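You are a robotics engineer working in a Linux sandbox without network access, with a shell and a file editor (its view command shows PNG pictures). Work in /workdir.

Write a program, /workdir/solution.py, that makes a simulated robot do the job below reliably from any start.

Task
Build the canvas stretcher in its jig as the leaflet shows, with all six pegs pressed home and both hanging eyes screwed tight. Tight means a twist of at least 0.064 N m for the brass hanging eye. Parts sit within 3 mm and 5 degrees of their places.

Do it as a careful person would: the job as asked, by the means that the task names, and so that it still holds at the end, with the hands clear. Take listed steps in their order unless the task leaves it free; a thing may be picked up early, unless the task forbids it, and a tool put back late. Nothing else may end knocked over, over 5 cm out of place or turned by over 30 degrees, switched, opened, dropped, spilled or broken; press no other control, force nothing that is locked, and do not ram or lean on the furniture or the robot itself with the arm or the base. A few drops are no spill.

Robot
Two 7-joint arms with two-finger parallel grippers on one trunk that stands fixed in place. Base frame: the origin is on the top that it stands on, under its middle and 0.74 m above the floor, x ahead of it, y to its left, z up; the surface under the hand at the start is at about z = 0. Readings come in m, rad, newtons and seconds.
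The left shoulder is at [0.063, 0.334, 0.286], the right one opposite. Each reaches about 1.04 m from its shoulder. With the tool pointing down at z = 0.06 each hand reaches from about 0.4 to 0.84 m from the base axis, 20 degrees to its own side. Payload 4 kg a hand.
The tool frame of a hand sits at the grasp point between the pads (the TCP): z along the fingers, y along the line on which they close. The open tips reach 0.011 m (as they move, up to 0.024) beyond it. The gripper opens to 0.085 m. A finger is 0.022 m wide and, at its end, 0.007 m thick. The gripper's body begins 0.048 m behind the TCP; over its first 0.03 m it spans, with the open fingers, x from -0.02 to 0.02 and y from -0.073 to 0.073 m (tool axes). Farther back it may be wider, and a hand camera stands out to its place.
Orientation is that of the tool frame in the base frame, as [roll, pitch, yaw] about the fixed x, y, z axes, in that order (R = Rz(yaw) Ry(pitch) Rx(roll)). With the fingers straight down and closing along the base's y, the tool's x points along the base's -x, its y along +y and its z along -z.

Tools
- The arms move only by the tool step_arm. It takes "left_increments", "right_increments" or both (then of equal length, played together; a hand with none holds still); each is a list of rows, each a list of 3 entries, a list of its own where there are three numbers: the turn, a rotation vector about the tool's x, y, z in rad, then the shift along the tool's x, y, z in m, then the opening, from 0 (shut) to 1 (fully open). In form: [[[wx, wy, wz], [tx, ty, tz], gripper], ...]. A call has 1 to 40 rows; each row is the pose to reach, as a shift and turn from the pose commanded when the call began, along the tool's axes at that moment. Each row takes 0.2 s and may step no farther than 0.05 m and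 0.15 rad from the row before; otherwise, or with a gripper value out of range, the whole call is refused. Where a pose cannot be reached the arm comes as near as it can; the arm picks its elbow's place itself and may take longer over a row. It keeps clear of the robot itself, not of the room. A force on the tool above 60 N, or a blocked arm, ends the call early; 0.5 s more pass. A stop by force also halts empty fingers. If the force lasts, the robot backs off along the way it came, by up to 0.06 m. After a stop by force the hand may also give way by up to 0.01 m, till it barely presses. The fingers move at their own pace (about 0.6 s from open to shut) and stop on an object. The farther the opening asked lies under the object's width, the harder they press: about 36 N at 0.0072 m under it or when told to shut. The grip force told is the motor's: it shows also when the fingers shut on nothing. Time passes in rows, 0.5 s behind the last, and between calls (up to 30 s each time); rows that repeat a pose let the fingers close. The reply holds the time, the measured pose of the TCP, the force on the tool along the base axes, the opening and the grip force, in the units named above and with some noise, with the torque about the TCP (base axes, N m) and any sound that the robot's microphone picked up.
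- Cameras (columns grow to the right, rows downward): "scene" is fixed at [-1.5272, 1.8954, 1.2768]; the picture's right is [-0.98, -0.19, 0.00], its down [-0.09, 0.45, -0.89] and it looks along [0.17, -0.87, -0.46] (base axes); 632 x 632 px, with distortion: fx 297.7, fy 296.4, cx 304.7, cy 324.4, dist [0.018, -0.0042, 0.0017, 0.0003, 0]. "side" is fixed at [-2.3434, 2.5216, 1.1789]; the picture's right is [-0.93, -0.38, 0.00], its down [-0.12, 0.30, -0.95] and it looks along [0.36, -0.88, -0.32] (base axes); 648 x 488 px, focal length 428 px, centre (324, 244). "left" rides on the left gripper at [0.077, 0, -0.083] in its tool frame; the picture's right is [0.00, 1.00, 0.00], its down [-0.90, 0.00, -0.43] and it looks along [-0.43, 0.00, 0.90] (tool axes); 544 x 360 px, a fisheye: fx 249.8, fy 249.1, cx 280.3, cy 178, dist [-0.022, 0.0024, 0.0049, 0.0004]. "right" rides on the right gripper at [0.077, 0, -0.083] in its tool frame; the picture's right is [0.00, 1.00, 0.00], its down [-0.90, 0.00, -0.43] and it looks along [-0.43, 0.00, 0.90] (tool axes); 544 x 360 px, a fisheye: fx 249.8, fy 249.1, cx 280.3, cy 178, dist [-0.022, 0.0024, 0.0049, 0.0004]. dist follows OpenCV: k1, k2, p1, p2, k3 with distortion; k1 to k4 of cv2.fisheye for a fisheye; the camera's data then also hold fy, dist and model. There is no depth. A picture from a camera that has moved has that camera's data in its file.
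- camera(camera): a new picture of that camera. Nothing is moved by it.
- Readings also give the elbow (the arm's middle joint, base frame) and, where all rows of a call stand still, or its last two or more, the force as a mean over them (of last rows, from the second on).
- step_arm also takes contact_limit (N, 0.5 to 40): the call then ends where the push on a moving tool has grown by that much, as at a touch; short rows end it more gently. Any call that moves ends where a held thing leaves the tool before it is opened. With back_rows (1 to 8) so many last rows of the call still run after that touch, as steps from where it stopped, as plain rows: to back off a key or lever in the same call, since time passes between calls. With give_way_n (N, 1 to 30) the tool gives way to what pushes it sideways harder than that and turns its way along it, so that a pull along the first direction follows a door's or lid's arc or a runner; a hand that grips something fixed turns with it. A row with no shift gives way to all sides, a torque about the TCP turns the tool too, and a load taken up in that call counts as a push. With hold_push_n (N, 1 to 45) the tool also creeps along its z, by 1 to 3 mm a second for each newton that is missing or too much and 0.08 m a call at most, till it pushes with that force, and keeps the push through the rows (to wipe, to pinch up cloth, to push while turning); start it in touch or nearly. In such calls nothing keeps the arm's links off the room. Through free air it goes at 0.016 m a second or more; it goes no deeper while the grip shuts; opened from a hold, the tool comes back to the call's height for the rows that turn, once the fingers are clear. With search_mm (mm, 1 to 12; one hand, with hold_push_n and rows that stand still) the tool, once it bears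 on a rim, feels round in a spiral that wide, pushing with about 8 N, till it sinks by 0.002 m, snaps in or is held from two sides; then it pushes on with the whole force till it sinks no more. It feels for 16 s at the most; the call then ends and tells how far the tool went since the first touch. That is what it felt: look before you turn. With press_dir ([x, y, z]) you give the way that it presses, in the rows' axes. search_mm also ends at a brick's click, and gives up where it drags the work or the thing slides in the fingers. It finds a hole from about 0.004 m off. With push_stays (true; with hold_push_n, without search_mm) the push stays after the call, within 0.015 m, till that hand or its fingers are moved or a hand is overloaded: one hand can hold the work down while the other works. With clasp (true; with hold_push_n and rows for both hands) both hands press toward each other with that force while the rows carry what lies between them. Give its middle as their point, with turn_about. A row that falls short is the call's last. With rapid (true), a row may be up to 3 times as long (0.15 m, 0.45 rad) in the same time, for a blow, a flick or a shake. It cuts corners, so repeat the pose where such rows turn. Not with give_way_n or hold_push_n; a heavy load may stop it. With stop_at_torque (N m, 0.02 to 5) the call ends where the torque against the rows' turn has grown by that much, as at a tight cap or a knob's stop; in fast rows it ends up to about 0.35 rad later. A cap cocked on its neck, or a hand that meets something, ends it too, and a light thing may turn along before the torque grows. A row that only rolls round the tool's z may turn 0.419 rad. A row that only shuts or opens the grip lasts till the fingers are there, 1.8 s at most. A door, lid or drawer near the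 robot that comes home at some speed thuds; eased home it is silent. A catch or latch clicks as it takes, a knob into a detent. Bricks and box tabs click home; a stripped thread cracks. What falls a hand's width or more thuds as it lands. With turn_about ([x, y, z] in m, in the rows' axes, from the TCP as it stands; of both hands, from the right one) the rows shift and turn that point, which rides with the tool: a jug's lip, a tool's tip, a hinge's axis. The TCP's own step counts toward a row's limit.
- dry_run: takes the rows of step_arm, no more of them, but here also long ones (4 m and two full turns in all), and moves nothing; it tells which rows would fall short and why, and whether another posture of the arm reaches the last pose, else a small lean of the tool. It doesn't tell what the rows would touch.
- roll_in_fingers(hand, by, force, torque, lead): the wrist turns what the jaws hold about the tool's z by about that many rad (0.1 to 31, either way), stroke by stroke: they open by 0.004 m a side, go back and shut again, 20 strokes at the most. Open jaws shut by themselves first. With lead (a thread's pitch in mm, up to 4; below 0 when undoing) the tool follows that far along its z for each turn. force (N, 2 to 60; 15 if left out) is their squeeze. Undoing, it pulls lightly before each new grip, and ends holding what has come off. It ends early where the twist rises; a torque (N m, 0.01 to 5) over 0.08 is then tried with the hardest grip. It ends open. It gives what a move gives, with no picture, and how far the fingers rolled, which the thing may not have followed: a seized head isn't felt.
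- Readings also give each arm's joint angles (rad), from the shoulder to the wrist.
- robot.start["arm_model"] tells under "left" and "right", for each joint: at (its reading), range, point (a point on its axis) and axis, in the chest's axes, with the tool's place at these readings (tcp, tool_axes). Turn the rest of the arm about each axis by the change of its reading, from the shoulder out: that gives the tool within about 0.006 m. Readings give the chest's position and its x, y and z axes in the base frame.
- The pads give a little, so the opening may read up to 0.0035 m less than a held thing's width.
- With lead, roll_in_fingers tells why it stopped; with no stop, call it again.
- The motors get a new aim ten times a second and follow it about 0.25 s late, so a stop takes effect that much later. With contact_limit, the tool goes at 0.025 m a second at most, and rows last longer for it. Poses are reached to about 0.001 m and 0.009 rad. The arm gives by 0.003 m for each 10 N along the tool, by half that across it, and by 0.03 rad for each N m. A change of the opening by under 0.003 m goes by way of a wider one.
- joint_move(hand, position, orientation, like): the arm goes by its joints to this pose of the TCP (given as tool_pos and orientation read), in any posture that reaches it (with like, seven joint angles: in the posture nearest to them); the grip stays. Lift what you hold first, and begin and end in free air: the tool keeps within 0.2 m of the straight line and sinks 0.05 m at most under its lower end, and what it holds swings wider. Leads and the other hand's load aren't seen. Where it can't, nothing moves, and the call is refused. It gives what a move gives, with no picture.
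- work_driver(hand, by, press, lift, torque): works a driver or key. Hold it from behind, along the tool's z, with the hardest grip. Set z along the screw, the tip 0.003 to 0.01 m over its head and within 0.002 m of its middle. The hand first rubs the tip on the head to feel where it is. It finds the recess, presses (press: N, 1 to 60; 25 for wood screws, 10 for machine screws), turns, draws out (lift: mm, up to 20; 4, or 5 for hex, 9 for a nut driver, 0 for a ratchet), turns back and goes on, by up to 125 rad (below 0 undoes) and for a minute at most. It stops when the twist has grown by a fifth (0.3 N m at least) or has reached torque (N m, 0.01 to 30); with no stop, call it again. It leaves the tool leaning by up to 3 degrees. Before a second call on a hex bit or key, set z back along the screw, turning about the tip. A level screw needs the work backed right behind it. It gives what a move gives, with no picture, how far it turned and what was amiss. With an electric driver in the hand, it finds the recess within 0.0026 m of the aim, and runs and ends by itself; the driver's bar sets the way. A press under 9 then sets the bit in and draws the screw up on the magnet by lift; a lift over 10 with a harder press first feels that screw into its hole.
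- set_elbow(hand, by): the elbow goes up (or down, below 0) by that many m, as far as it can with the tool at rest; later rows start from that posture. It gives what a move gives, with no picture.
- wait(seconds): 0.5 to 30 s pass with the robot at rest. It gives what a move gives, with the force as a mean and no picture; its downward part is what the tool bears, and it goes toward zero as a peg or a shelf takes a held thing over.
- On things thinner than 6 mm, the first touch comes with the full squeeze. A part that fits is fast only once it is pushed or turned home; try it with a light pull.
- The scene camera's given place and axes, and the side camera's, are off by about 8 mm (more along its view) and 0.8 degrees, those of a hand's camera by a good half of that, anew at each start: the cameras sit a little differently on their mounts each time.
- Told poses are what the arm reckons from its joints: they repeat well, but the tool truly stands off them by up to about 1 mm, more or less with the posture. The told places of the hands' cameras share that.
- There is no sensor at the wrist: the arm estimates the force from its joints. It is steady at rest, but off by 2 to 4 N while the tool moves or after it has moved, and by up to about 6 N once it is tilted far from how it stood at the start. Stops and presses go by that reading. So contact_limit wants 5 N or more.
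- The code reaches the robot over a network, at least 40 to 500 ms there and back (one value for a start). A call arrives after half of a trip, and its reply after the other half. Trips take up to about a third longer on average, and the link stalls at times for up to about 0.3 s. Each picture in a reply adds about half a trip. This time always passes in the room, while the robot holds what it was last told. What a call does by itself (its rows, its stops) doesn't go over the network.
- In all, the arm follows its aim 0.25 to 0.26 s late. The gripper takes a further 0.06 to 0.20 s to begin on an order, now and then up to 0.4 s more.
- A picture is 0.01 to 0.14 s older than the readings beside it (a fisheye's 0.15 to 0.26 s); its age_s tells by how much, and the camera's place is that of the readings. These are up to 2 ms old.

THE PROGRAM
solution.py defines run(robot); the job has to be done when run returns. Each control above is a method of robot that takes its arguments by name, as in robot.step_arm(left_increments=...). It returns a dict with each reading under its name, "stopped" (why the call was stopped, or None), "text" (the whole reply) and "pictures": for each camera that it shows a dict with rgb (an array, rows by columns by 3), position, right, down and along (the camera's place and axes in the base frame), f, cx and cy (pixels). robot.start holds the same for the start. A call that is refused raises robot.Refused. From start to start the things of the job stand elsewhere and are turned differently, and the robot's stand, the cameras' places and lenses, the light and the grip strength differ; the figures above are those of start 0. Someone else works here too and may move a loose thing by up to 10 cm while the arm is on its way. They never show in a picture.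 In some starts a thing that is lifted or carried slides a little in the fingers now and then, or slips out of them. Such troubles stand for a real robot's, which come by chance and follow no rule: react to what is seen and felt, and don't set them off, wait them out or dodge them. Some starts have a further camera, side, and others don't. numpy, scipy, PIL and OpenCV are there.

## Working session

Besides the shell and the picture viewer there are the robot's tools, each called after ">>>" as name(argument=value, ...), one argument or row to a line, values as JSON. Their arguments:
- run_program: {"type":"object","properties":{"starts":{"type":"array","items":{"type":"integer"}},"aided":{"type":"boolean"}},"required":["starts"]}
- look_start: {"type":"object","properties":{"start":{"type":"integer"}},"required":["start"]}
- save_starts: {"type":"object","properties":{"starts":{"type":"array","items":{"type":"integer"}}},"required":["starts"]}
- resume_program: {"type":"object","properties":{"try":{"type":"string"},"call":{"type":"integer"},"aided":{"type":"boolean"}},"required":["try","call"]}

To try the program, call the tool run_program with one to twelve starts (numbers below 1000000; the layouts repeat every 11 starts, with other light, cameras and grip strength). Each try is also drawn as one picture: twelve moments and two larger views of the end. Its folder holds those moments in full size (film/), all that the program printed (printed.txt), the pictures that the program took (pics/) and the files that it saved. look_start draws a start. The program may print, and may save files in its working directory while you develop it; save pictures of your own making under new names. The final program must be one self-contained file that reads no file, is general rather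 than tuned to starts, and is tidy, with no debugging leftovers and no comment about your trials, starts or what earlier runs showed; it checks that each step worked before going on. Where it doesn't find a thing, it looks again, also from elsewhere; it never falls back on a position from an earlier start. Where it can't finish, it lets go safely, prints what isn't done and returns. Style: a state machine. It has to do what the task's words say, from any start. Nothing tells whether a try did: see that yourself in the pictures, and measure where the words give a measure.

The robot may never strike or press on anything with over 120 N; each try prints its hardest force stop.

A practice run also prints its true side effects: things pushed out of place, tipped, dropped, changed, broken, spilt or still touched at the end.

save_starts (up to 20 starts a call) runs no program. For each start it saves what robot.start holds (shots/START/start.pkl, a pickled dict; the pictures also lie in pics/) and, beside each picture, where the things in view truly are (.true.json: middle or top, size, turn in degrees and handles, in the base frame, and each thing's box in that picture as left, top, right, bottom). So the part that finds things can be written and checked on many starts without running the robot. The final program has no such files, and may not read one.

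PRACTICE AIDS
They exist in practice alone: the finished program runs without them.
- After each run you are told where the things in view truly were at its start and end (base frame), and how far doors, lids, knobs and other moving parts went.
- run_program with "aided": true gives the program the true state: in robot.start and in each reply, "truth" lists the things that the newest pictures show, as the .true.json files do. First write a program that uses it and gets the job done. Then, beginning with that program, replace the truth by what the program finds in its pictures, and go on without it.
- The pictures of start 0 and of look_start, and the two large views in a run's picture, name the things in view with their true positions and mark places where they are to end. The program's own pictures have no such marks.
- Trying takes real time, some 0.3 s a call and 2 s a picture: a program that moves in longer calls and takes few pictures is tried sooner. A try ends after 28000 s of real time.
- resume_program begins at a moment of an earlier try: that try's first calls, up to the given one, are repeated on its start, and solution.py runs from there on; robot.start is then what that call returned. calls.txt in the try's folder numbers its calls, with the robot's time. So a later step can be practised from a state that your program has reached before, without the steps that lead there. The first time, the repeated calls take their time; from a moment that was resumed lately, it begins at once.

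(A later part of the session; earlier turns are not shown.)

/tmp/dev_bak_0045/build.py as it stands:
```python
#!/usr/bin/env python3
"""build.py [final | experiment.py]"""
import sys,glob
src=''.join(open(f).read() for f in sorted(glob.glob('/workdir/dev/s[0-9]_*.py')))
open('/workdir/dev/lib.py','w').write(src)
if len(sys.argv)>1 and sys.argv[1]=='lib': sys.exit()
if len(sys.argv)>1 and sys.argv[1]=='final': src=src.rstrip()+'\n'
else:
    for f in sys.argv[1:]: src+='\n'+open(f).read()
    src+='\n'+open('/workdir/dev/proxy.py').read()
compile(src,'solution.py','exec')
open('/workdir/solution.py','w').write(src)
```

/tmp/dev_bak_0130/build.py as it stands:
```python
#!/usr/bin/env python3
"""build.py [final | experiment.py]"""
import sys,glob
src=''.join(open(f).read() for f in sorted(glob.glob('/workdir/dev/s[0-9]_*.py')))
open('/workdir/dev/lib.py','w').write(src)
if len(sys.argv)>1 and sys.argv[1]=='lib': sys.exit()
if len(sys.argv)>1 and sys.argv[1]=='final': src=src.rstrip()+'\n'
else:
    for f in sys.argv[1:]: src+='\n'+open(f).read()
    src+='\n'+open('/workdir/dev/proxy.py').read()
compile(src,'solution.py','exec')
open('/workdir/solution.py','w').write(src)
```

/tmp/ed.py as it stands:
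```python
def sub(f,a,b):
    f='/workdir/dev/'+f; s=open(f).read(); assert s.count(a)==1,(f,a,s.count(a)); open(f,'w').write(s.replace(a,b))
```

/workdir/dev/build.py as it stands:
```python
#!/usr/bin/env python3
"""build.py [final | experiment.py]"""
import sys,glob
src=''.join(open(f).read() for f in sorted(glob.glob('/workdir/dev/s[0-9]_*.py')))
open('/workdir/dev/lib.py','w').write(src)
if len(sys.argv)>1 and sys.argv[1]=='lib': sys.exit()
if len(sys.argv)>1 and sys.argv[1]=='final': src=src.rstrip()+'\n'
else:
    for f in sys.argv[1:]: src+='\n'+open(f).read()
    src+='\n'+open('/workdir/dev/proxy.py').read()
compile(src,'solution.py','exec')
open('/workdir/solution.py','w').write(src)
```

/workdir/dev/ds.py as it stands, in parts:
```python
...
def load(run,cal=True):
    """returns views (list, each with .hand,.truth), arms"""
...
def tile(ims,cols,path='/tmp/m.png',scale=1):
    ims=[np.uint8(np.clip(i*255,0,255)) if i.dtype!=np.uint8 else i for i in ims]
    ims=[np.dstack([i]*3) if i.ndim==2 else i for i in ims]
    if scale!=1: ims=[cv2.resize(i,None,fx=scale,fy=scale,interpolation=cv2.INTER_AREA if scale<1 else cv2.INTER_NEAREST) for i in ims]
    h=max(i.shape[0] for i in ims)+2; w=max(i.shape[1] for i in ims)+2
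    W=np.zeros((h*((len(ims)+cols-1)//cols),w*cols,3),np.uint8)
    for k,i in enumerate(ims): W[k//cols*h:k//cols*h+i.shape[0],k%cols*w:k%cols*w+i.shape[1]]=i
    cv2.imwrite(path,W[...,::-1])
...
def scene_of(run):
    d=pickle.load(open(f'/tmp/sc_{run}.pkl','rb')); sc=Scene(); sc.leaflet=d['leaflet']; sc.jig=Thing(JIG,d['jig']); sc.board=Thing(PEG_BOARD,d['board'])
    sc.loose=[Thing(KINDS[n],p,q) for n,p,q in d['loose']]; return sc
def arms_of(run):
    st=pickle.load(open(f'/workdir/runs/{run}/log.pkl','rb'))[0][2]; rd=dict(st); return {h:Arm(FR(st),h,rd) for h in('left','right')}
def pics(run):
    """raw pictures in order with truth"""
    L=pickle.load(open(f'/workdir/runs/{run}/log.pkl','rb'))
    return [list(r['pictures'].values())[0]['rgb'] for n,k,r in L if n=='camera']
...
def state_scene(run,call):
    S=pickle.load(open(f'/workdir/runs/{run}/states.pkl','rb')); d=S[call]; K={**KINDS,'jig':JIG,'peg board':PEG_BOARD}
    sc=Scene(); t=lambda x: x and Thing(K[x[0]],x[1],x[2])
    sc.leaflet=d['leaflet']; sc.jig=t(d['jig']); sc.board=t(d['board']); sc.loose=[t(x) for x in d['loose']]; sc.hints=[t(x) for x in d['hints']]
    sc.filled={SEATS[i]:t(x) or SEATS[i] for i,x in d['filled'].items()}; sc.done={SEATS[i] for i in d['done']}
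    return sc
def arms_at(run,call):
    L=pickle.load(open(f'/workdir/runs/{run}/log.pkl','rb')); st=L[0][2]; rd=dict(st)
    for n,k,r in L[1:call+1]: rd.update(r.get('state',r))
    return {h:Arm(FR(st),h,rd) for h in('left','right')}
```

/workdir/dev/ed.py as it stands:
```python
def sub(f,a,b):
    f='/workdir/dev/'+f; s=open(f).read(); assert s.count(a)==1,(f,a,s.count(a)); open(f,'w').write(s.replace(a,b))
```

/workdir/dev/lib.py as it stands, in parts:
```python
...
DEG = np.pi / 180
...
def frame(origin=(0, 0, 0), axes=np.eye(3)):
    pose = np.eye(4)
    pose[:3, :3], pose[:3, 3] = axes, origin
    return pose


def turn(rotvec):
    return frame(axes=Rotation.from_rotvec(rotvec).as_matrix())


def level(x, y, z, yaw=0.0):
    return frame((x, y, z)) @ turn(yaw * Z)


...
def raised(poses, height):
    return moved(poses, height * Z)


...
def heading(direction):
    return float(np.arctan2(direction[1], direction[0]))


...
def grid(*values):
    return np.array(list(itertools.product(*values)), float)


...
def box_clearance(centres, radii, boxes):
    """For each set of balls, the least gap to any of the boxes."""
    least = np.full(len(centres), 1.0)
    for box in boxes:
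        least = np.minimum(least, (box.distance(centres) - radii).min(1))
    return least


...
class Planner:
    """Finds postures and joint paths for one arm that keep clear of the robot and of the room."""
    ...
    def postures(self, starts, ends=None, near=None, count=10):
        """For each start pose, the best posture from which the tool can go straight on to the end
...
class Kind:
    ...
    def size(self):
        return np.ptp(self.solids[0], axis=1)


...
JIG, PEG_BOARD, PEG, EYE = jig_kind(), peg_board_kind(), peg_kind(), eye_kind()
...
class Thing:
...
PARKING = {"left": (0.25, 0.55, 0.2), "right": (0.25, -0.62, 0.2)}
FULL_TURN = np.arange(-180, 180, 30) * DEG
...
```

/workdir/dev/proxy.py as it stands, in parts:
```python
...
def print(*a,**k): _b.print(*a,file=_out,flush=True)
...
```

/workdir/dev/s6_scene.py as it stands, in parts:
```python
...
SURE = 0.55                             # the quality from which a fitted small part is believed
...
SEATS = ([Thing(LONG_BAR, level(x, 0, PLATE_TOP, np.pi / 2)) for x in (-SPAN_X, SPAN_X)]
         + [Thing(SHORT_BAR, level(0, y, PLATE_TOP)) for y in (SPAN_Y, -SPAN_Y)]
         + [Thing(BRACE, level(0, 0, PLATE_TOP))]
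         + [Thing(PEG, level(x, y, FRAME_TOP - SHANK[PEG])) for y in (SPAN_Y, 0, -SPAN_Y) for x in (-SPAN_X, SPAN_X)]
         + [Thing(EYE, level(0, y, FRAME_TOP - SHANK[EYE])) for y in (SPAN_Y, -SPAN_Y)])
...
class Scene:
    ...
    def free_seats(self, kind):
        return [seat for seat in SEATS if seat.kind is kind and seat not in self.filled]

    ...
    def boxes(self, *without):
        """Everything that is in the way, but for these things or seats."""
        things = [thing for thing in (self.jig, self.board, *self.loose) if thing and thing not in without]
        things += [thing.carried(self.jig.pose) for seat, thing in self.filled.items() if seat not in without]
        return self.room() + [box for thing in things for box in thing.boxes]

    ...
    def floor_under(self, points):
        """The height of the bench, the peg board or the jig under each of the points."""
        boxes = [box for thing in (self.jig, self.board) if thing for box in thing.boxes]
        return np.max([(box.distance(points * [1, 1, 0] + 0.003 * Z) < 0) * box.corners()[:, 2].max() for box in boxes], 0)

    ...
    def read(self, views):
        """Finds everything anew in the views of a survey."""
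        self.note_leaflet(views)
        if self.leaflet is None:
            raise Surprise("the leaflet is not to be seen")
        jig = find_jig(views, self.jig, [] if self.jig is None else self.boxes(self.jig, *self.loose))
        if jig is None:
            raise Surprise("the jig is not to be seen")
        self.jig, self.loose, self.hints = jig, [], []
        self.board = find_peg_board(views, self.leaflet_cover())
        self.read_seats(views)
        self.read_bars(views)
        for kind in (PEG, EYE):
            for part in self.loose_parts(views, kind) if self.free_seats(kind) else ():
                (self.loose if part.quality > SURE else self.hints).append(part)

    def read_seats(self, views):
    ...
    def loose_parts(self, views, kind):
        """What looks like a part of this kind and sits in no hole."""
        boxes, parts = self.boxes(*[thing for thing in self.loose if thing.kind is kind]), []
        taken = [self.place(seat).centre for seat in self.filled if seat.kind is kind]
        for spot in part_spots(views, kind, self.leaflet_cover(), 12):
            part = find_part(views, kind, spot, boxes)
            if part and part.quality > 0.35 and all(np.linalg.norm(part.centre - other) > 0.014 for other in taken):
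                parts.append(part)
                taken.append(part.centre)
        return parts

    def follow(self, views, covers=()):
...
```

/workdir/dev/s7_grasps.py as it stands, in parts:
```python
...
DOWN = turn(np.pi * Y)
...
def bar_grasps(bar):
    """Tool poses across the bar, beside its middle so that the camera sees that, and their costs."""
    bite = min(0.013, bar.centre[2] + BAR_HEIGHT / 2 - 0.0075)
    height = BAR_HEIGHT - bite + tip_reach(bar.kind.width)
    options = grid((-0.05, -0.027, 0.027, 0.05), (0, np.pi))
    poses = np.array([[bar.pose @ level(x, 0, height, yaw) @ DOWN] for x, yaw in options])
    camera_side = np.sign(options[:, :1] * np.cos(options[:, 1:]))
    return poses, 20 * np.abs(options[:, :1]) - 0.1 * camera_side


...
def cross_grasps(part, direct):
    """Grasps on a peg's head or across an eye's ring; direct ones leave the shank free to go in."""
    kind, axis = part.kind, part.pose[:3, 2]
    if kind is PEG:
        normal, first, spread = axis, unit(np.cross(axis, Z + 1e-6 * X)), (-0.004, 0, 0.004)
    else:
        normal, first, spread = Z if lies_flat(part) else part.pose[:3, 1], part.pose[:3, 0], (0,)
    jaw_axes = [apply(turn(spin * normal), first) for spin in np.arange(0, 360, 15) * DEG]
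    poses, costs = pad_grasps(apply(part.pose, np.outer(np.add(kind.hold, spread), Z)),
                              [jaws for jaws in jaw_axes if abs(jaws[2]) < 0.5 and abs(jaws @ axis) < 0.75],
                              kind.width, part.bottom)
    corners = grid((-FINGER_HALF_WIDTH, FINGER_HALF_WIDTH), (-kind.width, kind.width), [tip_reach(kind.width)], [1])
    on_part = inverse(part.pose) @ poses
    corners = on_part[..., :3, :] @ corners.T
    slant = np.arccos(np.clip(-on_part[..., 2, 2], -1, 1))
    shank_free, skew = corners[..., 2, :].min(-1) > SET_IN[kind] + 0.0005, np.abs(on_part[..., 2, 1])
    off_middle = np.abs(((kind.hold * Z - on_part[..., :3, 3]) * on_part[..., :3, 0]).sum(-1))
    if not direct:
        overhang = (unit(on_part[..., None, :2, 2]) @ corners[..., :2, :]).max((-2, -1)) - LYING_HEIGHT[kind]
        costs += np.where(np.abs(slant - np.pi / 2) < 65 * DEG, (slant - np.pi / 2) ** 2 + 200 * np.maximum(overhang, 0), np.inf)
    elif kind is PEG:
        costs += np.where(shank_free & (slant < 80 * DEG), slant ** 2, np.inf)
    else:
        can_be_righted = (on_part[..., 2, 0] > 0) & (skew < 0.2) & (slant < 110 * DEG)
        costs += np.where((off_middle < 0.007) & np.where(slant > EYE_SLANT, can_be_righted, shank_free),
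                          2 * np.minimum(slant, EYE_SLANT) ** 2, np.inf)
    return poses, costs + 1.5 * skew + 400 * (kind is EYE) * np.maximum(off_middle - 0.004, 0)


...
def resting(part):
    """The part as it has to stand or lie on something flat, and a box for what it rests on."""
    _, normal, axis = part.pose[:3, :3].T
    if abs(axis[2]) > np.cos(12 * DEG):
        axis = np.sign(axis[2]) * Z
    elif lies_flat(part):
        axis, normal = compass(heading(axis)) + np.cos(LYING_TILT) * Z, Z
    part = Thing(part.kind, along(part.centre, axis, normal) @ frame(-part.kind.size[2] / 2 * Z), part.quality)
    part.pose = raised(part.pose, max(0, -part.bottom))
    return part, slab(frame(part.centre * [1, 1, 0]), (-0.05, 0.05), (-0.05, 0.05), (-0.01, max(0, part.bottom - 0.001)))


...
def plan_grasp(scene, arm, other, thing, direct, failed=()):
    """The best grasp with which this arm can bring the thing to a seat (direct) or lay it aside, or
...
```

```bash
cd /workdir; cat > dev/tds <<'E'
#!/bin/bash
# tds RUN... : touch-downs per lay_bar / insert, troubles
for r in "$@"; do echo -n "$r "; awk '/^== /{p=0} /^== lay_bar/{p=1;printf " B%s:",$NF} /^== insert/{p=1;printf " I%s:",$NF} /^== set_down/{printf " SD"} /^== survey/{printf " SV"} /^== right_eye/{printf " R"} /^!!/{printf " !!"} p&&/touch_down/{printf "%.0f,",$3} END{print ""}' runs/$r/out.txt; done
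E
chmod +x dev/tds; dev/tds 021_start3{4,5,6,8}; dev/show 021_start38 | awk '/^== plan/{n++} n>=3&&n<=5' | grep -E "^==|!!|grasp|seen" | cut -c1-150 | head -30
```

```text
021_start34  SV B0:1, B1:1, B2:0, B3:1, B4:1, !! I5:-0,-8, I6:-0,-6, I7:-0,-8, I8:-0,-8, I9:-0,-8, !! SV SD I10:-0,-8, SD SD R I11:-2,-8, R I12:-2,-8,
021_start35  SV B0:6,5,5,5,5,0, B1:5,5,1, B2:0, B3:8,0, B4:-0, I5:-1,-7, I6:-0,-6, I7:-0,-8, I8:-0,-7, I9:1,-8, I10:0,-0,-1,-1,-0,-1,-1,0,-1,-0,-2,-8, SD R I11:-2,-8, I12:-3,-8,
021_start36  SV B0:5,0, B1:0, B2:0, B3:0, B4:-0, I5:-0,-7, I6:-0,-7, !! SV I7:-1,-9, I8:-0,-8, I9:-0,-7, I10:0,-7, R I11:-1,-8, !! SD R I12:-3,-8,
021_start38  SV B0:-0, B1:-0, B2:-0, !! !! SV B3:-0, B4:2,2,2,-0, I5:0,-2,-8, I6:-0,-8, I7:-1,-7, I8:-0,-0,-0,-0,-0,-0,0,-0,-1,0,-0,-1,-0,0,0,-0,-8, I9:-0,-8, I10:-0,-8, SD R I11:-2,-8, R I12:-2,-8,
== plan t 163.9 call 88 left seat None
    grasp cost 2.5 lean 0 gap 45 width 32 pad 27.0,-5.0 seat 2
== pick t 169.3 call 90 right seat 2
    seen_again
== lay_bar t 183.0 call 100 right seat 2
== check_bar t 199.4 call 111 right seat 2
== plan t 204.8 call 114 right seat None
!! TROUBLE no hand gets at the short bar
== recover t 210.8 call 116 left seat None
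== plan t 211.6 call 117 left seat None
!! TROUBLE no hand gets at the short bar
== recover t 213.4 call 119 left seat None
== survey t 214.2 call 120 left seat None
    seen jig q0.88 [303.  -60.    9.3] yaw0.1 tilt0.1 | err [ 0.  -0.  -3.7] true yaw -90 tilt 0
    seen peg board q0.97 [ 293.1 -450.1   12.6] yaw0.0 tilt0.0 | err [ -9.9 -65.1  -0.4] true yaw -90 tilt 0
    seen short bar q0.99 [ 303.  -287.8   14.3] yaw0.1 tilt0.2 | err [-0.   0.2 -0.7] true yaw 0 tilt 0
    seen brace q0.99 [225.1 215.9  14.6] yaw-8.1 tilt0.1 | err [ 0.1 -0.1 -0.4] true yaw -8 tilt 0
    seen peg q0.91 [ 456.4 -487.6    7.4] yaw96.7 tilt92.3 | err [ 0.4  0.4 -0.6] true yaw -82 tilt 90
    seen peg q0.96 [ 254.1 -527.2    7.2] yaw0.1 tilt77.6 | err [ 0.1 -0.2  0.2] true yaw -41 tilt 77
    seen peg q0.81 [ 194.9 -391.8   19.4] yaw-0.8 tilt2.4 | err [-0.1  0.2 -0.6] true yaw -60 tilt 0
    seen peg q0.91 [ 399.7 -594.1   15.1] yaw0.5 tilt3.9 | err [-0.3 -0.1  1.1] true yaw 100 tilt 0
    seen peg q0.92 [ 204.1 -519.4   13.9] yaw-0.4 tilt0.7 | err [ 0.1 -0.4 -0.1] true yaw -60 tilt 0
    seen peg q0.76 [ 439.4 -423.    15.5] yaw-1.0 tilt4.0 | err [-0.6  0.   1.5] true yaw 80 tilt 0
    seen eye q0.80 [ 421.4 -310.7    9.5] yaw-76.2 tilt96.2 | err [ 0.4  0.3 -0.5] true yaw -77 tilt 97
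    seen eye q0.84 [ 173.8 -262.     6.8] yaw86.2 tilt85.9 | err [-0.2 -0.  -1.2] true yaw -93 tilt 90
    seen peg q0.39 [ -41.  -217.3   -4.4] yaw94.4 tilt44.3 | err [-236.   174.7  -24.4] true yaw -60 tilt 0
    seen peg q0.37 [ 3.530e+01 -5.498e+02 -5.000e-01] yaw146.9 tilt60.5 | err [-168.7  -30.8  -14.5] true yaw -60 tilt 0
    seen peg q0.53 [321.4 213.2   7.7] yaw-85.4 tilt92.5 | err [126.4 605.2 -12.3] true yaw -60 tilt 0
    seen eye q0.36 [517.9 107.9  21.1] yaw66.9 tilt84.8 | err [ 96.9 418.9  11.1] true yaw -77 tilt 97
```

```bash
cd /workdir; dev/show 021_start36 | awk '/#52[0-9] /{p=1} /#541 /{p=0} p' | grep -v joint_move | cut -c1-170; echo ----; dev/show 021_start34 | awk '/#17[0-9] /{p=1} /#186 /{p=0} p' | grep -v joint_move | cut -c1-170
```

```text
  #520 step_arm r  t 953.0 [0.3535, 0.076, 0.1177] F [0.9, 0.8, 0.6] gap 0.034 0.0
== examine t 953.0 call 520 right seat None
  #524 camera r pic 82
  #528 camera r pic 83
    follow
    fit peg board q1.00 [ 342.4 -450.5   12.6] yaw-0.1 tilt0.0 | err [-10.6 -64.5  -0.4] true yaw -90 tilt 0 moved [-0.6 -0.5 -0.4]
    examined eye q0.88 [ 216.  -477.7    5.6] yaw11.5 tilt83.4 | err [-0.   0.3  0.6] true yaw -168 tilt 85
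== plan t 968.3 call 528 right seat None
    grasp cost 5.6 lean 20 gap 50 width 38 pad -8.1,5.8 seat None
== pick t 968.3 call 528 right seat None
  #529 step_arm r  t 971.2 [0.1588, -0.5106, 0.0658] F [0.1, -0.4, -1.4] gap 0.05 0.0
  #532 camera r pic 84
    seen_again
    fit eye q0.92 [ 216.2 -477.7    5.6] yaw12.0 tilt83.4 | err [0.2 0.3 0.6] true yaw -168 tilt 85 moved [ 0.3 -0.1 -0. ]
  #533 step_arm r  t 977.4 [0.216, -0.4782, 0.0551] F [0.0, -0.9, 0.5] gap 0.05 0.0
  #534 step_arm r CL t 980.7 [0.2157, -0.4775, 0.0304] F [-0.3, 0.4, -2.9] gap 0.05 0.2
    touch_down ends 0.6 above, off [-0.2  0.2]
  #535 step_arm r  t 981.7 [0.2159, -0.4777, 0.0306] F [-0.2, -0.4, -2.7] gap 0.05 0.1
  #536 step_arm r  t 982.7 [0.2158, -0.4777, 0.0293] F [-0.3, -0.3, -1.2] gap 0.05 0.0
  #537 step_arm r CL t 984.5 [0.216, -0.4778, 0.0235] F [-1.5, 0.3, 1.2] gap 0.05 0.1
     >> stopped in row 4 (right hand): the force on the tool changed by as much as was asked; the commanded pose now lies on the row's line, as far along as the tool got
    touch_down ends -1.3 above, off [ 0.1 -0.1]
  #538 step_arm r  t 986.2 [0.2175, -0.4791, 0.0275] F [2.2, -0.2, 12.8] gap 0.0251 42.5
  #539 step_arm r  t 987.9 [0.2176, -0.4794, 0.0275] F [-1.6, 2.3, -0.6] gap 0.0505 0.0
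pick: the fingers missed the eye
!! TROUBLE the fingers missed the eye
== recover t 987.9 call 539 right seat None
  #540 step_arm r  t 989.7 [0.2154, -0.4777, 0.1098] F [1.3, -0.2, -1.7] gap 0.0505 0.2
== examine t 989.7 call 540 right seat None
----
  #171 camera r pic 28
  #174 camera r pic 29
    follow
    fit peg board q0.99 [ 342.9 -450.1   13.1] yaw-0.1 tilt0.0 | err [-10.1 -65.1   0.1] true yaw -90 tilt 0 moved [-0.3  0.1  0.1]
    examined peg q0.92 [ 375.3 -394.3   24.6] yaw-2.2 tilt8.2 | err [1.3 0.7 0.6] true yaw 110 tilt 2
== plan t 312.0 call 174 right seat None
    grasp cost 2.3 lean 10 gap 30 width 16 pad 1.5,7.0 seat 5
== pick t 312.0 call 174 right seat 5
  #175 step_arm r  t 317.9 [0.4068, -0.3384, 0.0828] F [-0.4, 0.1, 2.5] gap 0.0299 0.0
  #178 camera r pic 30
    seen_again
    fit peg q0.95 [ 373.8 -394.6   24.6] yaw-2.0 tilt0.0 | err [-0.2  0.4  0.6] true yaw 110 tilt 2 moved [-1.5 -0.3 -0. ]
  #179 step_arm r  t 323.5 [0.3737, -0.3905, 0.0789] F [0.1, -1.0, 0.0] gap 0.0299 0.0
  #180 step_arm r CL t 326.8 [0.374, -0.3902, 0.054] F [0.6, -0.5, 0.4] gap 0.0299 0.1
    touch_down ends -0.1 above, off [ 0.2 -0. ]
  #181 step_arm r  t 327.9 [0.3741, -0.3902, 0.0541] F [0.4, -0.7, 0.5] gap 0.0299 0.1
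  #182 step_arm r CL t 329.2 [0.3739, -0.3903, 0.0478] F [-1.0, 0.7, 0.9] gap 0.0299 0.1
    touch_down ends -1.3 above, off [ 0.1 -0.1]
  #183 step_arm r  t 330.3 [0.374, -0.3902, 0.0481] F [-0.8, 0.0, 1.2] gap 0.0 33.9
  #184 step_arm r  t 331.6 [0.3739, -0.3903, 0.048] F [-0.6, -0.7, 0.2] gap 0.0299 0.0
pick: the fingers missed the peg
!! TROUBLE the fingers missed the peg
== recover t 331.6 call 184 right seat 5
  #185 step_arm r  t 333.1 [0.3742, -0.3906, 0.1101] F [0.5, 0.5, -0.9] gap 0.0299 0.0
== examine t 333.1 call 185 right seat None
```

```bash
cd /workdir; dev/show 021_start34 | awk '/#185 /{p=1} /#200 /{p=0} p' | grep -E "exam|fit|grasp" | cut -c1-170; cat > /tmp/a.py <<'E'
from ds import *
run='021_start38'; S=pickle.load(open(f'/workdir/runs/{run}/states.pkl','rb')); print(list(S))
sc=state_scene(run,114); arms=arms_at(run,114)
for t in sc.loose: print(t.kind.name,(t.centre*1e3).round(),round(t.quality,2))
P=pics('021_start34'); tile([P[30],P[31],P[32]],3,scale=0.75)
E
dev/py /tmp/a.py; dev/show 021_start38 | awk '/^== insert.*seat 8/{p=1} /^== press/{p=0} p' | grep -E "fit|pic|touch_down|hole_in|regard" | cut -c1-150 | awk '!/touch_down/||(++n<4)'
```

```text
== examine t 333.1 call 185 right seat None
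    fit peg board q1.00 [ 342.9 -450.    13.9] yaw-0.1 tilt0.0 | err [-10.1 -65.    0.9] true yaw -90 tilt 0 moved [0.  0.1 0.9]
    examined peg q0.93 [ 490.  -453.2   14.3] yaw-0.5 tilt1.6 | err [ 0.  -0.2  0.3] true yaw -103 tilt 0
    grasp cost 1.4 lean 10 gap 30 width 16 pad 1.5,7.0 seat 5
    fit peg q0.95 [ 490.2 -453.3   14.3] yaw-0.5 tilt0.0 | err [ 0.2 -0.3  0.3] true yaw -103 tilt 0 moved [ 0.2 -0.1  0. ]
[42, 66, 88, 114, 117, 120, 163, 187, 224, 259, 267, 296, 304, 334, 342, 444, 452, 481, 492, 525, 533, 554, 590, 627, 662, 703]
short bar [ 303. -288.   14.] 1.0
brace [225. 216.  14.] 1.0
peg [ 456. -488.    7.] 0.92
peg [ 196. -392.   21.] 0.88
peg [ 400. -595.   14.] 0.91
peg [ 254. -508.   22.] 0.93
peg [ 204. -519.   14.] 0.91
peg [ 440. -423.   14.] 0.88
eye [ 174. -262.    6.] 0.8
eye [ 421. -311.   10.] 0.85
eye [ 309. -299.   15.] 0.69
eye [ 251. -300.   17.] 0.74
    regard
  #364 camera r pic 59
    fit peg q0.96 [399.6 -60.9  71.9] yaw-160.2 tilt4.2 | err [-1.4  2.1 -0.1] true yaw 39 tilt 1 moved [-0.6  0.7  0.4]
    fit peg q0.96 [399.4 -60.4  72.1] yaw-160.2 tilt11.1 | err [-1.6  2.6  0.1] true yaw 39 tilt 1 moved [ 0.2 -1.4  0.1]
    fit peg q0.92 [400.3 -62.6  71.5] yaw-160.1 tilt14.2 | err [-0.7  0.4 -0.5] true yaw 39 tilt 1 moved [-0.9  1.5 -0.5]
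    fit peg q0.96 [399.5 -60.6  72. ] yaw-160.2 tilt5.8 | err [-1.5  2.4  0. ] true yaw 39 tilt 1 moved [-0.1  0.3  0.1]
    hole_in
    fit brace q0.00 [301.8 -60.7  26. ] yaw-0.2 tilt0.0 | err [-1.2 -1.7  0. ] true yaw 0 tilt 0 moved [0. 0. 0.]
    touch_down ends -0.0 above, off [ 0.3 -0.7]
    touch_down ends -0.3 above, off [0.4 0.4]
    touch_down ends -0.4 above, off [ 0.6 -0.1]
    regard
  #393 camera r pic 60
    fit peg q0.97 [400.6 -61.5  71.3] yaw-160.2 tilt0.3 | err [-1.4  2.5  0.3] true yaw 39 tilt 6 moved [-0.   0.1  0.2]
    fit peg q0.96 [400.1 -60.6  71.2] yaw-160.3 tilt9.8 | err [-1.9  3.4  0.2] true yaw 39 tilt 6 moved [ 0.5 -1.5 -0.3]
    fit peg q0.96 [401.  -62.6  71.1] yaw-160.1 tilt12.1 | err [-1.   1.4  0.1] true yaw 39 tilt 6 moved [-0.6  1.6 -0.5]
    fit peg q0.97 [400.5 -61.5  71.3] yaw-160.2 tilt0.3 | err [-1.5  2.5  0.3] true yaw 39 tilt 6 moved [-0.   0.1  0. ]
    hole_in
    fit brace q0.00 [301.8 -60.7  26. ] yaw-0.2 tilt0.0 | err [-1.2 -0.7  0. ] true yaw 0 tilt 0 moved [0. 0. 0.]
    regard
  #432 camera r pic 61
    fit peg q0.97 [400.5 -61.5  71.5] yaw-160.0 tilt0.2 | err [-1.5  2.5 -0.5] true yaw 39 tilt 7 moved [-0.  0.  0.]
    fit peg q0.96 [400.1 -60.5  71.5] yaw-160.1 tilt9.9 | err [-1.9  3.5 -0.5] true yaw 39 tilt 7 moved [ 0.5 -1.5 -0.5]
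    fit peg q0.96 [400.9 -62.5  71.3] yaw-159.9 tilt12.0 | err [-1.1  1.5 -0.7] true yaw 39 tilt 7 moved [-0.6  1.6 -0.7]
    fit peg q0.97 [400.5 -61.4  71.5] yaw-160.0 tilt0.2 | err [-1.5  2.6 -0.5] true yaw 39 tilt 7 moved [-0.  0. -0.]
    hole_in
    fit brace q0.00 [301.8 -60.7  26. ] yaw-0.2 tilt0.0 | err [-1.2 -0.7  0. ] true yaw 0 tilt 0 moved [0. 0. 0.]
```

View /tmp/m.png

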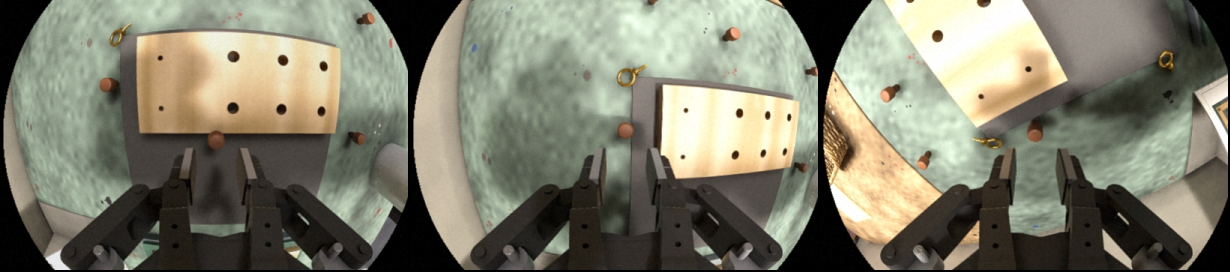

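```bash
cd /workdir; dev/show 021_start35 | awk '/^== plan/{b=""} {b=b"\n"$0} /^== insert.*seat 10/{print b;p=1;next} /^== press/{p=0} p' | grep -E "fit|pic|touch_down|grasp|gap 0.01" | cut -c1-150 | awk '!/step_arm/||(++m<2)' | awk '!/touch_down/||(++n<5)';  dev/show 021_start38 | awk '/^== examine/{b=""} {b=b"\n"$0} /^== insert.*seat 8/{print b}' | grep -E "exam|fit|pic|touch_down|grasp|gap 0.01" | cut -c1-150
cat > /tmp/a.py <<'E'
from ds import *
P=pics('021_start38'); Q=pics('021_start35'); import sys
n=int(sys.argv[1]); tile([P[58],P[59],Q[n-1],Q[n]],2)
E
n=$(dev/show 021_start35 | awk '/^== insert.*seat 10/{p=1} p&&/camera/{print $NF; exit}'); dev/py /tmp/a.py $n
```

```text
    grasp cost 1.7 lean 30 gap 30 width 16 pad -1.5,7.0 seat 10
== pick t 636.5 call 391 right seat 10
  #395 camera r pic 55
    fit peg q0.91 [ 177.1 -214.4   14.3] yaw-0.1 tilt13.8 | err [-1.9  0.6  0.3] true yaw -106 tilt 0 moved [ 0.1  0.  -0. ]
    touch_down ends -0.4 above, off [ 0.2 -0.2]
    touch_down ends -1.2 above, off [ 0.3 -0.1]
  #400 step_arm r  t 656.4 [0.1865, -0.2155, 0.0365] F [-0.7, -1.3, 0.9] gap 0.0156 28.9
  #402 joint_move r  t 658.8 [0.2395, -0.2131, 0.0966] F [-2.5, -0.9, -0.6] gap 0.0156 28.8
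  #403 joint_move r  t 660.1 [0.2928, -0.2093, 0.098] F [-1.3, -0.5, -0.6] gap 0.0156 28.5
  #404 joint_move r  t 661.8 [0.4534, -0.2, 0.0947] F [-2.0, 0.0, 0.2] gap 0.0156 28.9
  #406 camera r pic 56
    fit peg q0.78 [ 451.7 -196.4   70.9] yaw-59.8 tilt1.5 | err [-0.3  1.6 -0.1] true yaw -165 tilt 14 moved [ 0.3  0.  -0.1]
    fit peg q0.85 [ 452.9 -198.9   71.5] yaw-59.5 tilt20.4 | err [ 0.9 -0.9  0.5] true yaw -165 tilt 14 moved [0.4 0.  0. ]
    fit peg q0.64 [ 450.3 -193.8   71.8] yaw-59.3 tilt22.0 | err [-1.7  4.2  0.8] true yaw -165 tilt 14 moved [-0.   0.1  0.3]
    fit peg q0.85 [ 453.  -199.    71.5] yaw-59.4 tilt21.0 | err [ 1.  -1.   0.5] true yaw -165 tilt 14 moved [ 0.1 -0.1  0. ]
  #407 joint_move r  t 665.4 [0.455, -0.2046, 0.0928] F [-1.5, -0.8, -0.2] gap 0.0156 28.8
  #409 camera r pic 57
    fit peg q0.82 [ 452.1 -195.4   71.2] yaw-59.9 tilt0.5 | err [1.1 0.6 0.2] true yaw -166 tilt 7 moved [0.7 0.7 0. ]
    fit peg q0.72 [ 452.7 -198.2   71.8] yaw-59.3 tilt22.1 | err [ 1.7 -2.2  0.8] true yaw -166 tilt 7 moved [0.2 0.4 0.2]
    fit peg q0.77 [ 450.4 -193.1   71.7] yaw-59.6 tilt20.1 | err [-0.6  2.9  0.7] true yaw -166 tilt 7 moved [0.1 0.4 0.1]
    fit peg q0.81 [ 452.7 -195.9   71.3] yaw-59.9 tilt4.9 | err [1.7 0.1 0.3] true yaw -166 tilt 7 moved [ 0.6 -0.5  0.1]
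    fit jig q0.88 [353.7 -59.8  10.5] yaw-0.3 tilt0.0 | err [ 0.7  0.2 -2.5] true yaw -90 tilt 0 moved [ 1.1 -0.1  2. ]
    fit short bar q0.97 [ 352.7 -196.1   26. ] yaw0.1 tilt0.0 | err [-0.3  0.9  0. ] true yaw 0 tilt 0 moved [-0.2  0.1  0. ]
    touch_down ends 0.0 above, off [ 0.2 -0.3]
    touch_down ends -0.5 above, off [-0.1 -0.2]
  #434 joint_move r  t 696.8 [0.4547, -0.207, 0.0912] F [-0.9, -0.5, -0.4] gap 0.0156 28.4
  #436 camera r pic 58
    fit peg q0.86 [ 451.8 -197.7   70.8] yaw-60.3 tilt2.1 | err [ 1.8 -0.7 -0.2] true yaw -166 tilt 12 moved [-0.2 -0.8 -0. ]
    fit peg q0.75 [ 452.4 -199.5   71.3] yaw-60.0 tilt18.8 | err [ 2.4 -2.5  0.3] true yaw -166 tilt 12 moved [-0.7 -0.  -0. ]
    fit peg q0.84 [ 450.3 -194.5   71.4] yaw-60.0 tilt20.9 | err [0.3 2.5 0.4] true yaw -166 tilt 12 moved [-0.7 -0.1  0.1]
    fit peg q0.85 [ 451.8 -198.    70.8] yaw-60.3 tilt3.7 | err [ 1.8 -1.  -0.2] true yaw -166 tilt 12 moved [-0.  -0.3  0. ]
    fit jig q0.82 [353.4 -60.3  10.5] yaw-0.2 tilt0.0 | err [ 0.4 -0.3 -2.5] true yaw -90 tilt 0 moved [-0.3 -0.6  2. ]
    fit short bar q0.95 [ 352.9 -196.2   26. ] yaw0.1 tilt0.0 | err [-0.1 -0.2  0. ] true yaw 0 tilt 0 moved [0.  0.6 0. ]
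== examine t 582.7 call 342 right seat None
  #345 camera r pic 56
  #348 camera r pic 57
    fit peg board q0.99 [ 293.1 -449.9   12.9] yaw0.1 tilt0.0 | err [ -9.9 -64.9  -0.1] true yaw -90 tilt 0 moved [ 0.4  0.  -0.1]
    examined peg q0.93 [ 456.  -487.7    7.9] yaw97.9 tilt89.6 | err [-0.   0.3 -0.1] true yaw -82 tilt 90
    grasp cost 5.7 lean 30 gap 30 width 16 pad -1.8,3.8 seat 8
== pick t 592.0 call 348 right seat 8
  #352 camera r pic 58
    fit peg q0.96 [ 455.7 -487.5    7.9] yaw97.7 tilt89.6 | err [-0.3  0.5 -0.1] true yaw -82 tilt 90 moved [-0.2  0.2 -0. ]
    touch_down ends -0.2 above, off [ 0.2 -0.8]
    touch_down ends -0.2 above, off [ 0.5 -1. ]
  #358 step_arm r  t 607.3 [0.4729, -0.4859, 0.0264] F [-0.7, 1.1, 3.2] gap 0.0156 26.3
  #359 step_arm r  t 608.5 [0.4716, -0.4856, 0.0754] F [-0.6, 0.7, -0.1] gap 0.0156 26.4
```

View /tmp/m.png

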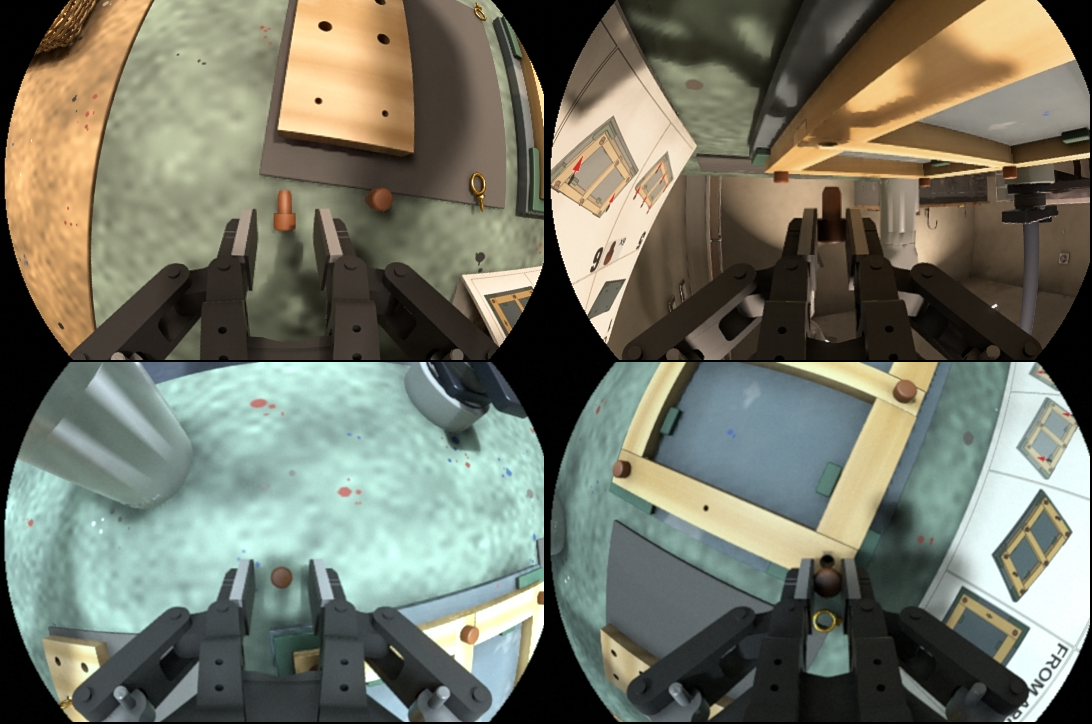

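```bash
cd /workdir; dev/py - <<'E'
from ed import sub
sub('s7_grasps.py','''        costs += np.where(shank_free & (slant < 80 * DEG), slant ** 2, np.inf)
''','''        camera_low = np.maximum(-on_part[..., 2, 0] - 0.35, 0)
        costs += np.where(shank_free & (slant < 80 * DEG), slant ** 2 + 4 * camera_low, np.inf)
''')
sub('s7_grasps.py','''    if abs(axis[2]) > np.cos(12 * DEG):''','''    if abs(axis[2]) > np.cos((22 if part.kind is PEG else 12) * DEG):''')
sub('s7_grasps.py','''    options = grid((-0.05, -0.027, 0.027, 0.05), (0, np.pi))''','''    options = grid((-0.06, -0.045, -0.027, 0, 0.027, 0.045, 0.06), (0, np.pi))''')
sub('s7_grasps.py','''    return poses, 20 * np.abs(options[:, :1]) - 0.1 * camera_side''','''    return poses, 30 * np.abs(np.abs(options[:, :1]) - 0.027) - 0.1 * camera_side''')
sub('s6_scene.py','''            for part in self.loose_parts(views, kind) if self.free_seats(kind) else ():
                (self.loose if part.quality > SURE else self.hints).append(part)
''','''            needed = len(self.free_seats(kind))
            for rank, part in enumerate(self.loose_parts(views, kind) if needed else ()):
                (self.loose if part.quality > (SURE if rank < needed else 0.85) else self.hints).append(part)
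''')
sub('s6_scene.py','''        """What looks like a part of this kind and sits in no hole."""''','''        """What looks like a part of this kind and sits in no hole, the best fitted first."""''')
sub('s6_scene.py','''                taken.append(part.centre)
        return parts
''','''                taken.append(part.centre)
        return sorted(parts, key=lambda part: -part.quality)
''')
E
cat > /tmp/g.py <<'E'
from ds import *
import sys
rng=np.random.default_rng(int(sys.argv[1])); run=sys.argv[2]
sc=scene_of(run); arms=arms_of(run)
for s in SEATS[:5]: sc.filled[s]=s; sc.done.add(s)
sc.loose=[]
for a in arms.values():
    pl=Planner(a,arms['left' if a.name=='right' else 'right'],[],0.05)
    q,c=pl.postures(np.array([level(*PARKING[a.name],y)@DOWN for y in FULL_TURN])); a.readings[a.name+'_joint angles']=q[c.argmin()]
out=[]; t0=time.time()
while time.time()-t0<500:
    kind,tilt=[(PEG,0),(PEG,77),(PEG,90),(PEG,180),(EYE,97),(EYE,97)][rng.integers(6)]
    xy=rng.uniform((0.10,-0.62),(0.64,-0.13))
    t=Thing(kind,level(*xy,0,rng.uniform(0,7))@turn(tilt*DEG*X)@frame(-kind.size[2]/2*Z)); B=t.balls
    if np.linalg.norm(B[:,:2]-arms['right'].chain.foot[:2],axis=1).min()<0.056: continue
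    fl=sc.floor_under(B[:,:3])
    if np.ptp(fl)>0 or fl.max()>0.01: continue
    t.pose=raised(t.pose,fl.max()-t.bottom)
    if box_clearance(B[None,:,:3],B[:,3]*0.9,sc.boxes())[0]<0: continue
    res=None
    for h,o in (('right','left'),('left','right')):
        for direct in (True,False):
            g=plan_grasp(sc,arms[h],arms[o],t,direct)
            if g: res=(h,direct,g.cost); break
        if res: break
    out.append((kind.name,tilt,xy,res,t.pose))
pickle.dump(out,open(f'/tmp/g{sys.argv[1]}.pkl','wb'))
print(len(out),'none',sum(o[3] is None for o in out),'aside',sum(o[3] is not None and not o[3][1] for o in out))
for o in out:
    if o[3] is None or o[3][2]>8: print(o[0],o[1],(o[2]*1e3).round(),'yaw %d'%np.degrees(heading(o[4][:3,2])),o[3] and (o[3][0],o[3][1],round(float(o[3][2]),1)))
E
dev/py /tmp/g.py 1 013_start16 > /tmp/g1.txt 2>&1 & sleep 2; dev/py /tmp/g.py 2 013_start13 > /tmp/g2.txt 2>&1; wait; cat /tmp/g1.txt /tmp/g2.txt
```

```text
396 none 3 aside 132
peg 90 [ 613. -549.] yaw -69 ('right', True, 9.0)
peg 180 [ 469. -234.] yaw -13 ('right', False, 8.5)
peg 180 [ 254. -253.] yaw 87 ('right', False, 8.3)
peg 180 [ 255. -236.] yaw 10 ('right', False, 15.4)
peg 90 [ 112. -562.] yaw 54 ('right', True, 9.7)
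eye 97 [ 150. -310.] yaw 157 ('right', False, 8.4)
eye 97 [ 185. -249.] yaw 35 ('right', False, 9.5)
eye 97 [ 145. -466.] yaw -161 ('right', False, 8.3)
peg 77 [ 379. -240.] yaw -134 ('right', True, 9.7)
peg 180 [ 445. -215.] yaw 168 ('right', False, 12.9)
peg 180 [ 460. -202.] yaw -60 ('right', False, 9.6)
peg 90 [ 554. -390.] yaw -24 ('right', True, 9.2)
eye 97 [ 155. -447.] yaw 52 ('right', False, 8.5)
peg 180 [ 444. -312.] yaw -134 ('right', False, 9.5)
peg 90 [ 545. -346.] yaw -48 None
peg 90 [ 456. -268.] yaw -139 ('right', True, 9.2)
peg 90 [ 121. -293.] yaw 173 None
peg 180 [ 507. -337.] yaw 158 ('right', False, 8.0)
peg 180 [ 440. -390.] yaw 66 ('right', False, 9.8)
eye 97 [ 612. -352.] yaw 91 None
peg 90 [ 104. -498.] yaw 36 ('right', True, 8.7)
eye 97 [ 527. -344.] yaw 126 ('right', False, 11.6)
peg 180 [ 480. -242.] yaw -1 ('right', False, 8.6)
peg 180 [ 115. -364.] yaw -147 ('right', False, 10.2)
eye 97 [ 166. -251.] yaw 40 ('right', False, 9.1)
peg 77 [ 131. -220.] yaw 137 ('right', True, 8.3)
peg 90 [ 632. -433.] yaw -72 ('right', True, 9.2)
eye 97 [ 154. -402.] yaw 40 ('right', False, 8.5)
peg 90 [ 551. -613.] yaw 19 ('right', True, 8.7)
peg 90 [ 469. -272.] yaw -51 ('right', True, 9.0)
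peg 180 [ 484. -183.] yaw 86 ('right', False, 9.7)
380 none 5 aside 116
peg 180 [ 164. -146.] yaw -71 ('right', False, 8.7)
peg 77 [ 228. -536.] yaw 143 ('right', True, 10.9)
peg 180 [ 498. -316.] yaw -173 ('right', False, 8.3)
peg 180 [ 506. -215.] yaw -119 ('right', False, 9.9)
peg 77 [ 210. -161.] yaw -126 None
eye 97 [ 633. -317.] yaw -20 None
peg 180 [ 499. -132.] yaw -152 ('right', False, 10.3)
peg 180 [ 595. -304.] yaw -13 None
peg 180 [ 417. -532.] yaw -156 ('right', False, 8.0)
eye 97 [ 345. -534.] yaw 46 ('right', True, 9.7)
peg 77 [ 137. -176.] yaw 146 ('right', True, 8.2)
peg 77 [ 336. -240.] yaw -139 None
eye 97 [ 197. -453.] yaw -80 ('right', True, 9.8)
peg 90 [ 280. -584.] yaw 104 ('right', True, 9.8)
eye 97 [ 133. -276.] yaw -173 ('right', False, 8.6)
eye 97 [ 588. -304.] yaw 177 None
peg 77 [ 308. -244.] yaw -145 ('left', True, 14.3)
peg 180 [ 369. -528.] yaw 160 ('right', False, 8.1)
peg 90 [ 125. -159.] yaw 106 ('right', True, 9.5)
peg 180 [ 501. -298.] yaw -66 ('right', False, 8.3)
```

```bash
cd /workdir; python3 dev/build.py dev/probe.py
```

```text
(no output)
```

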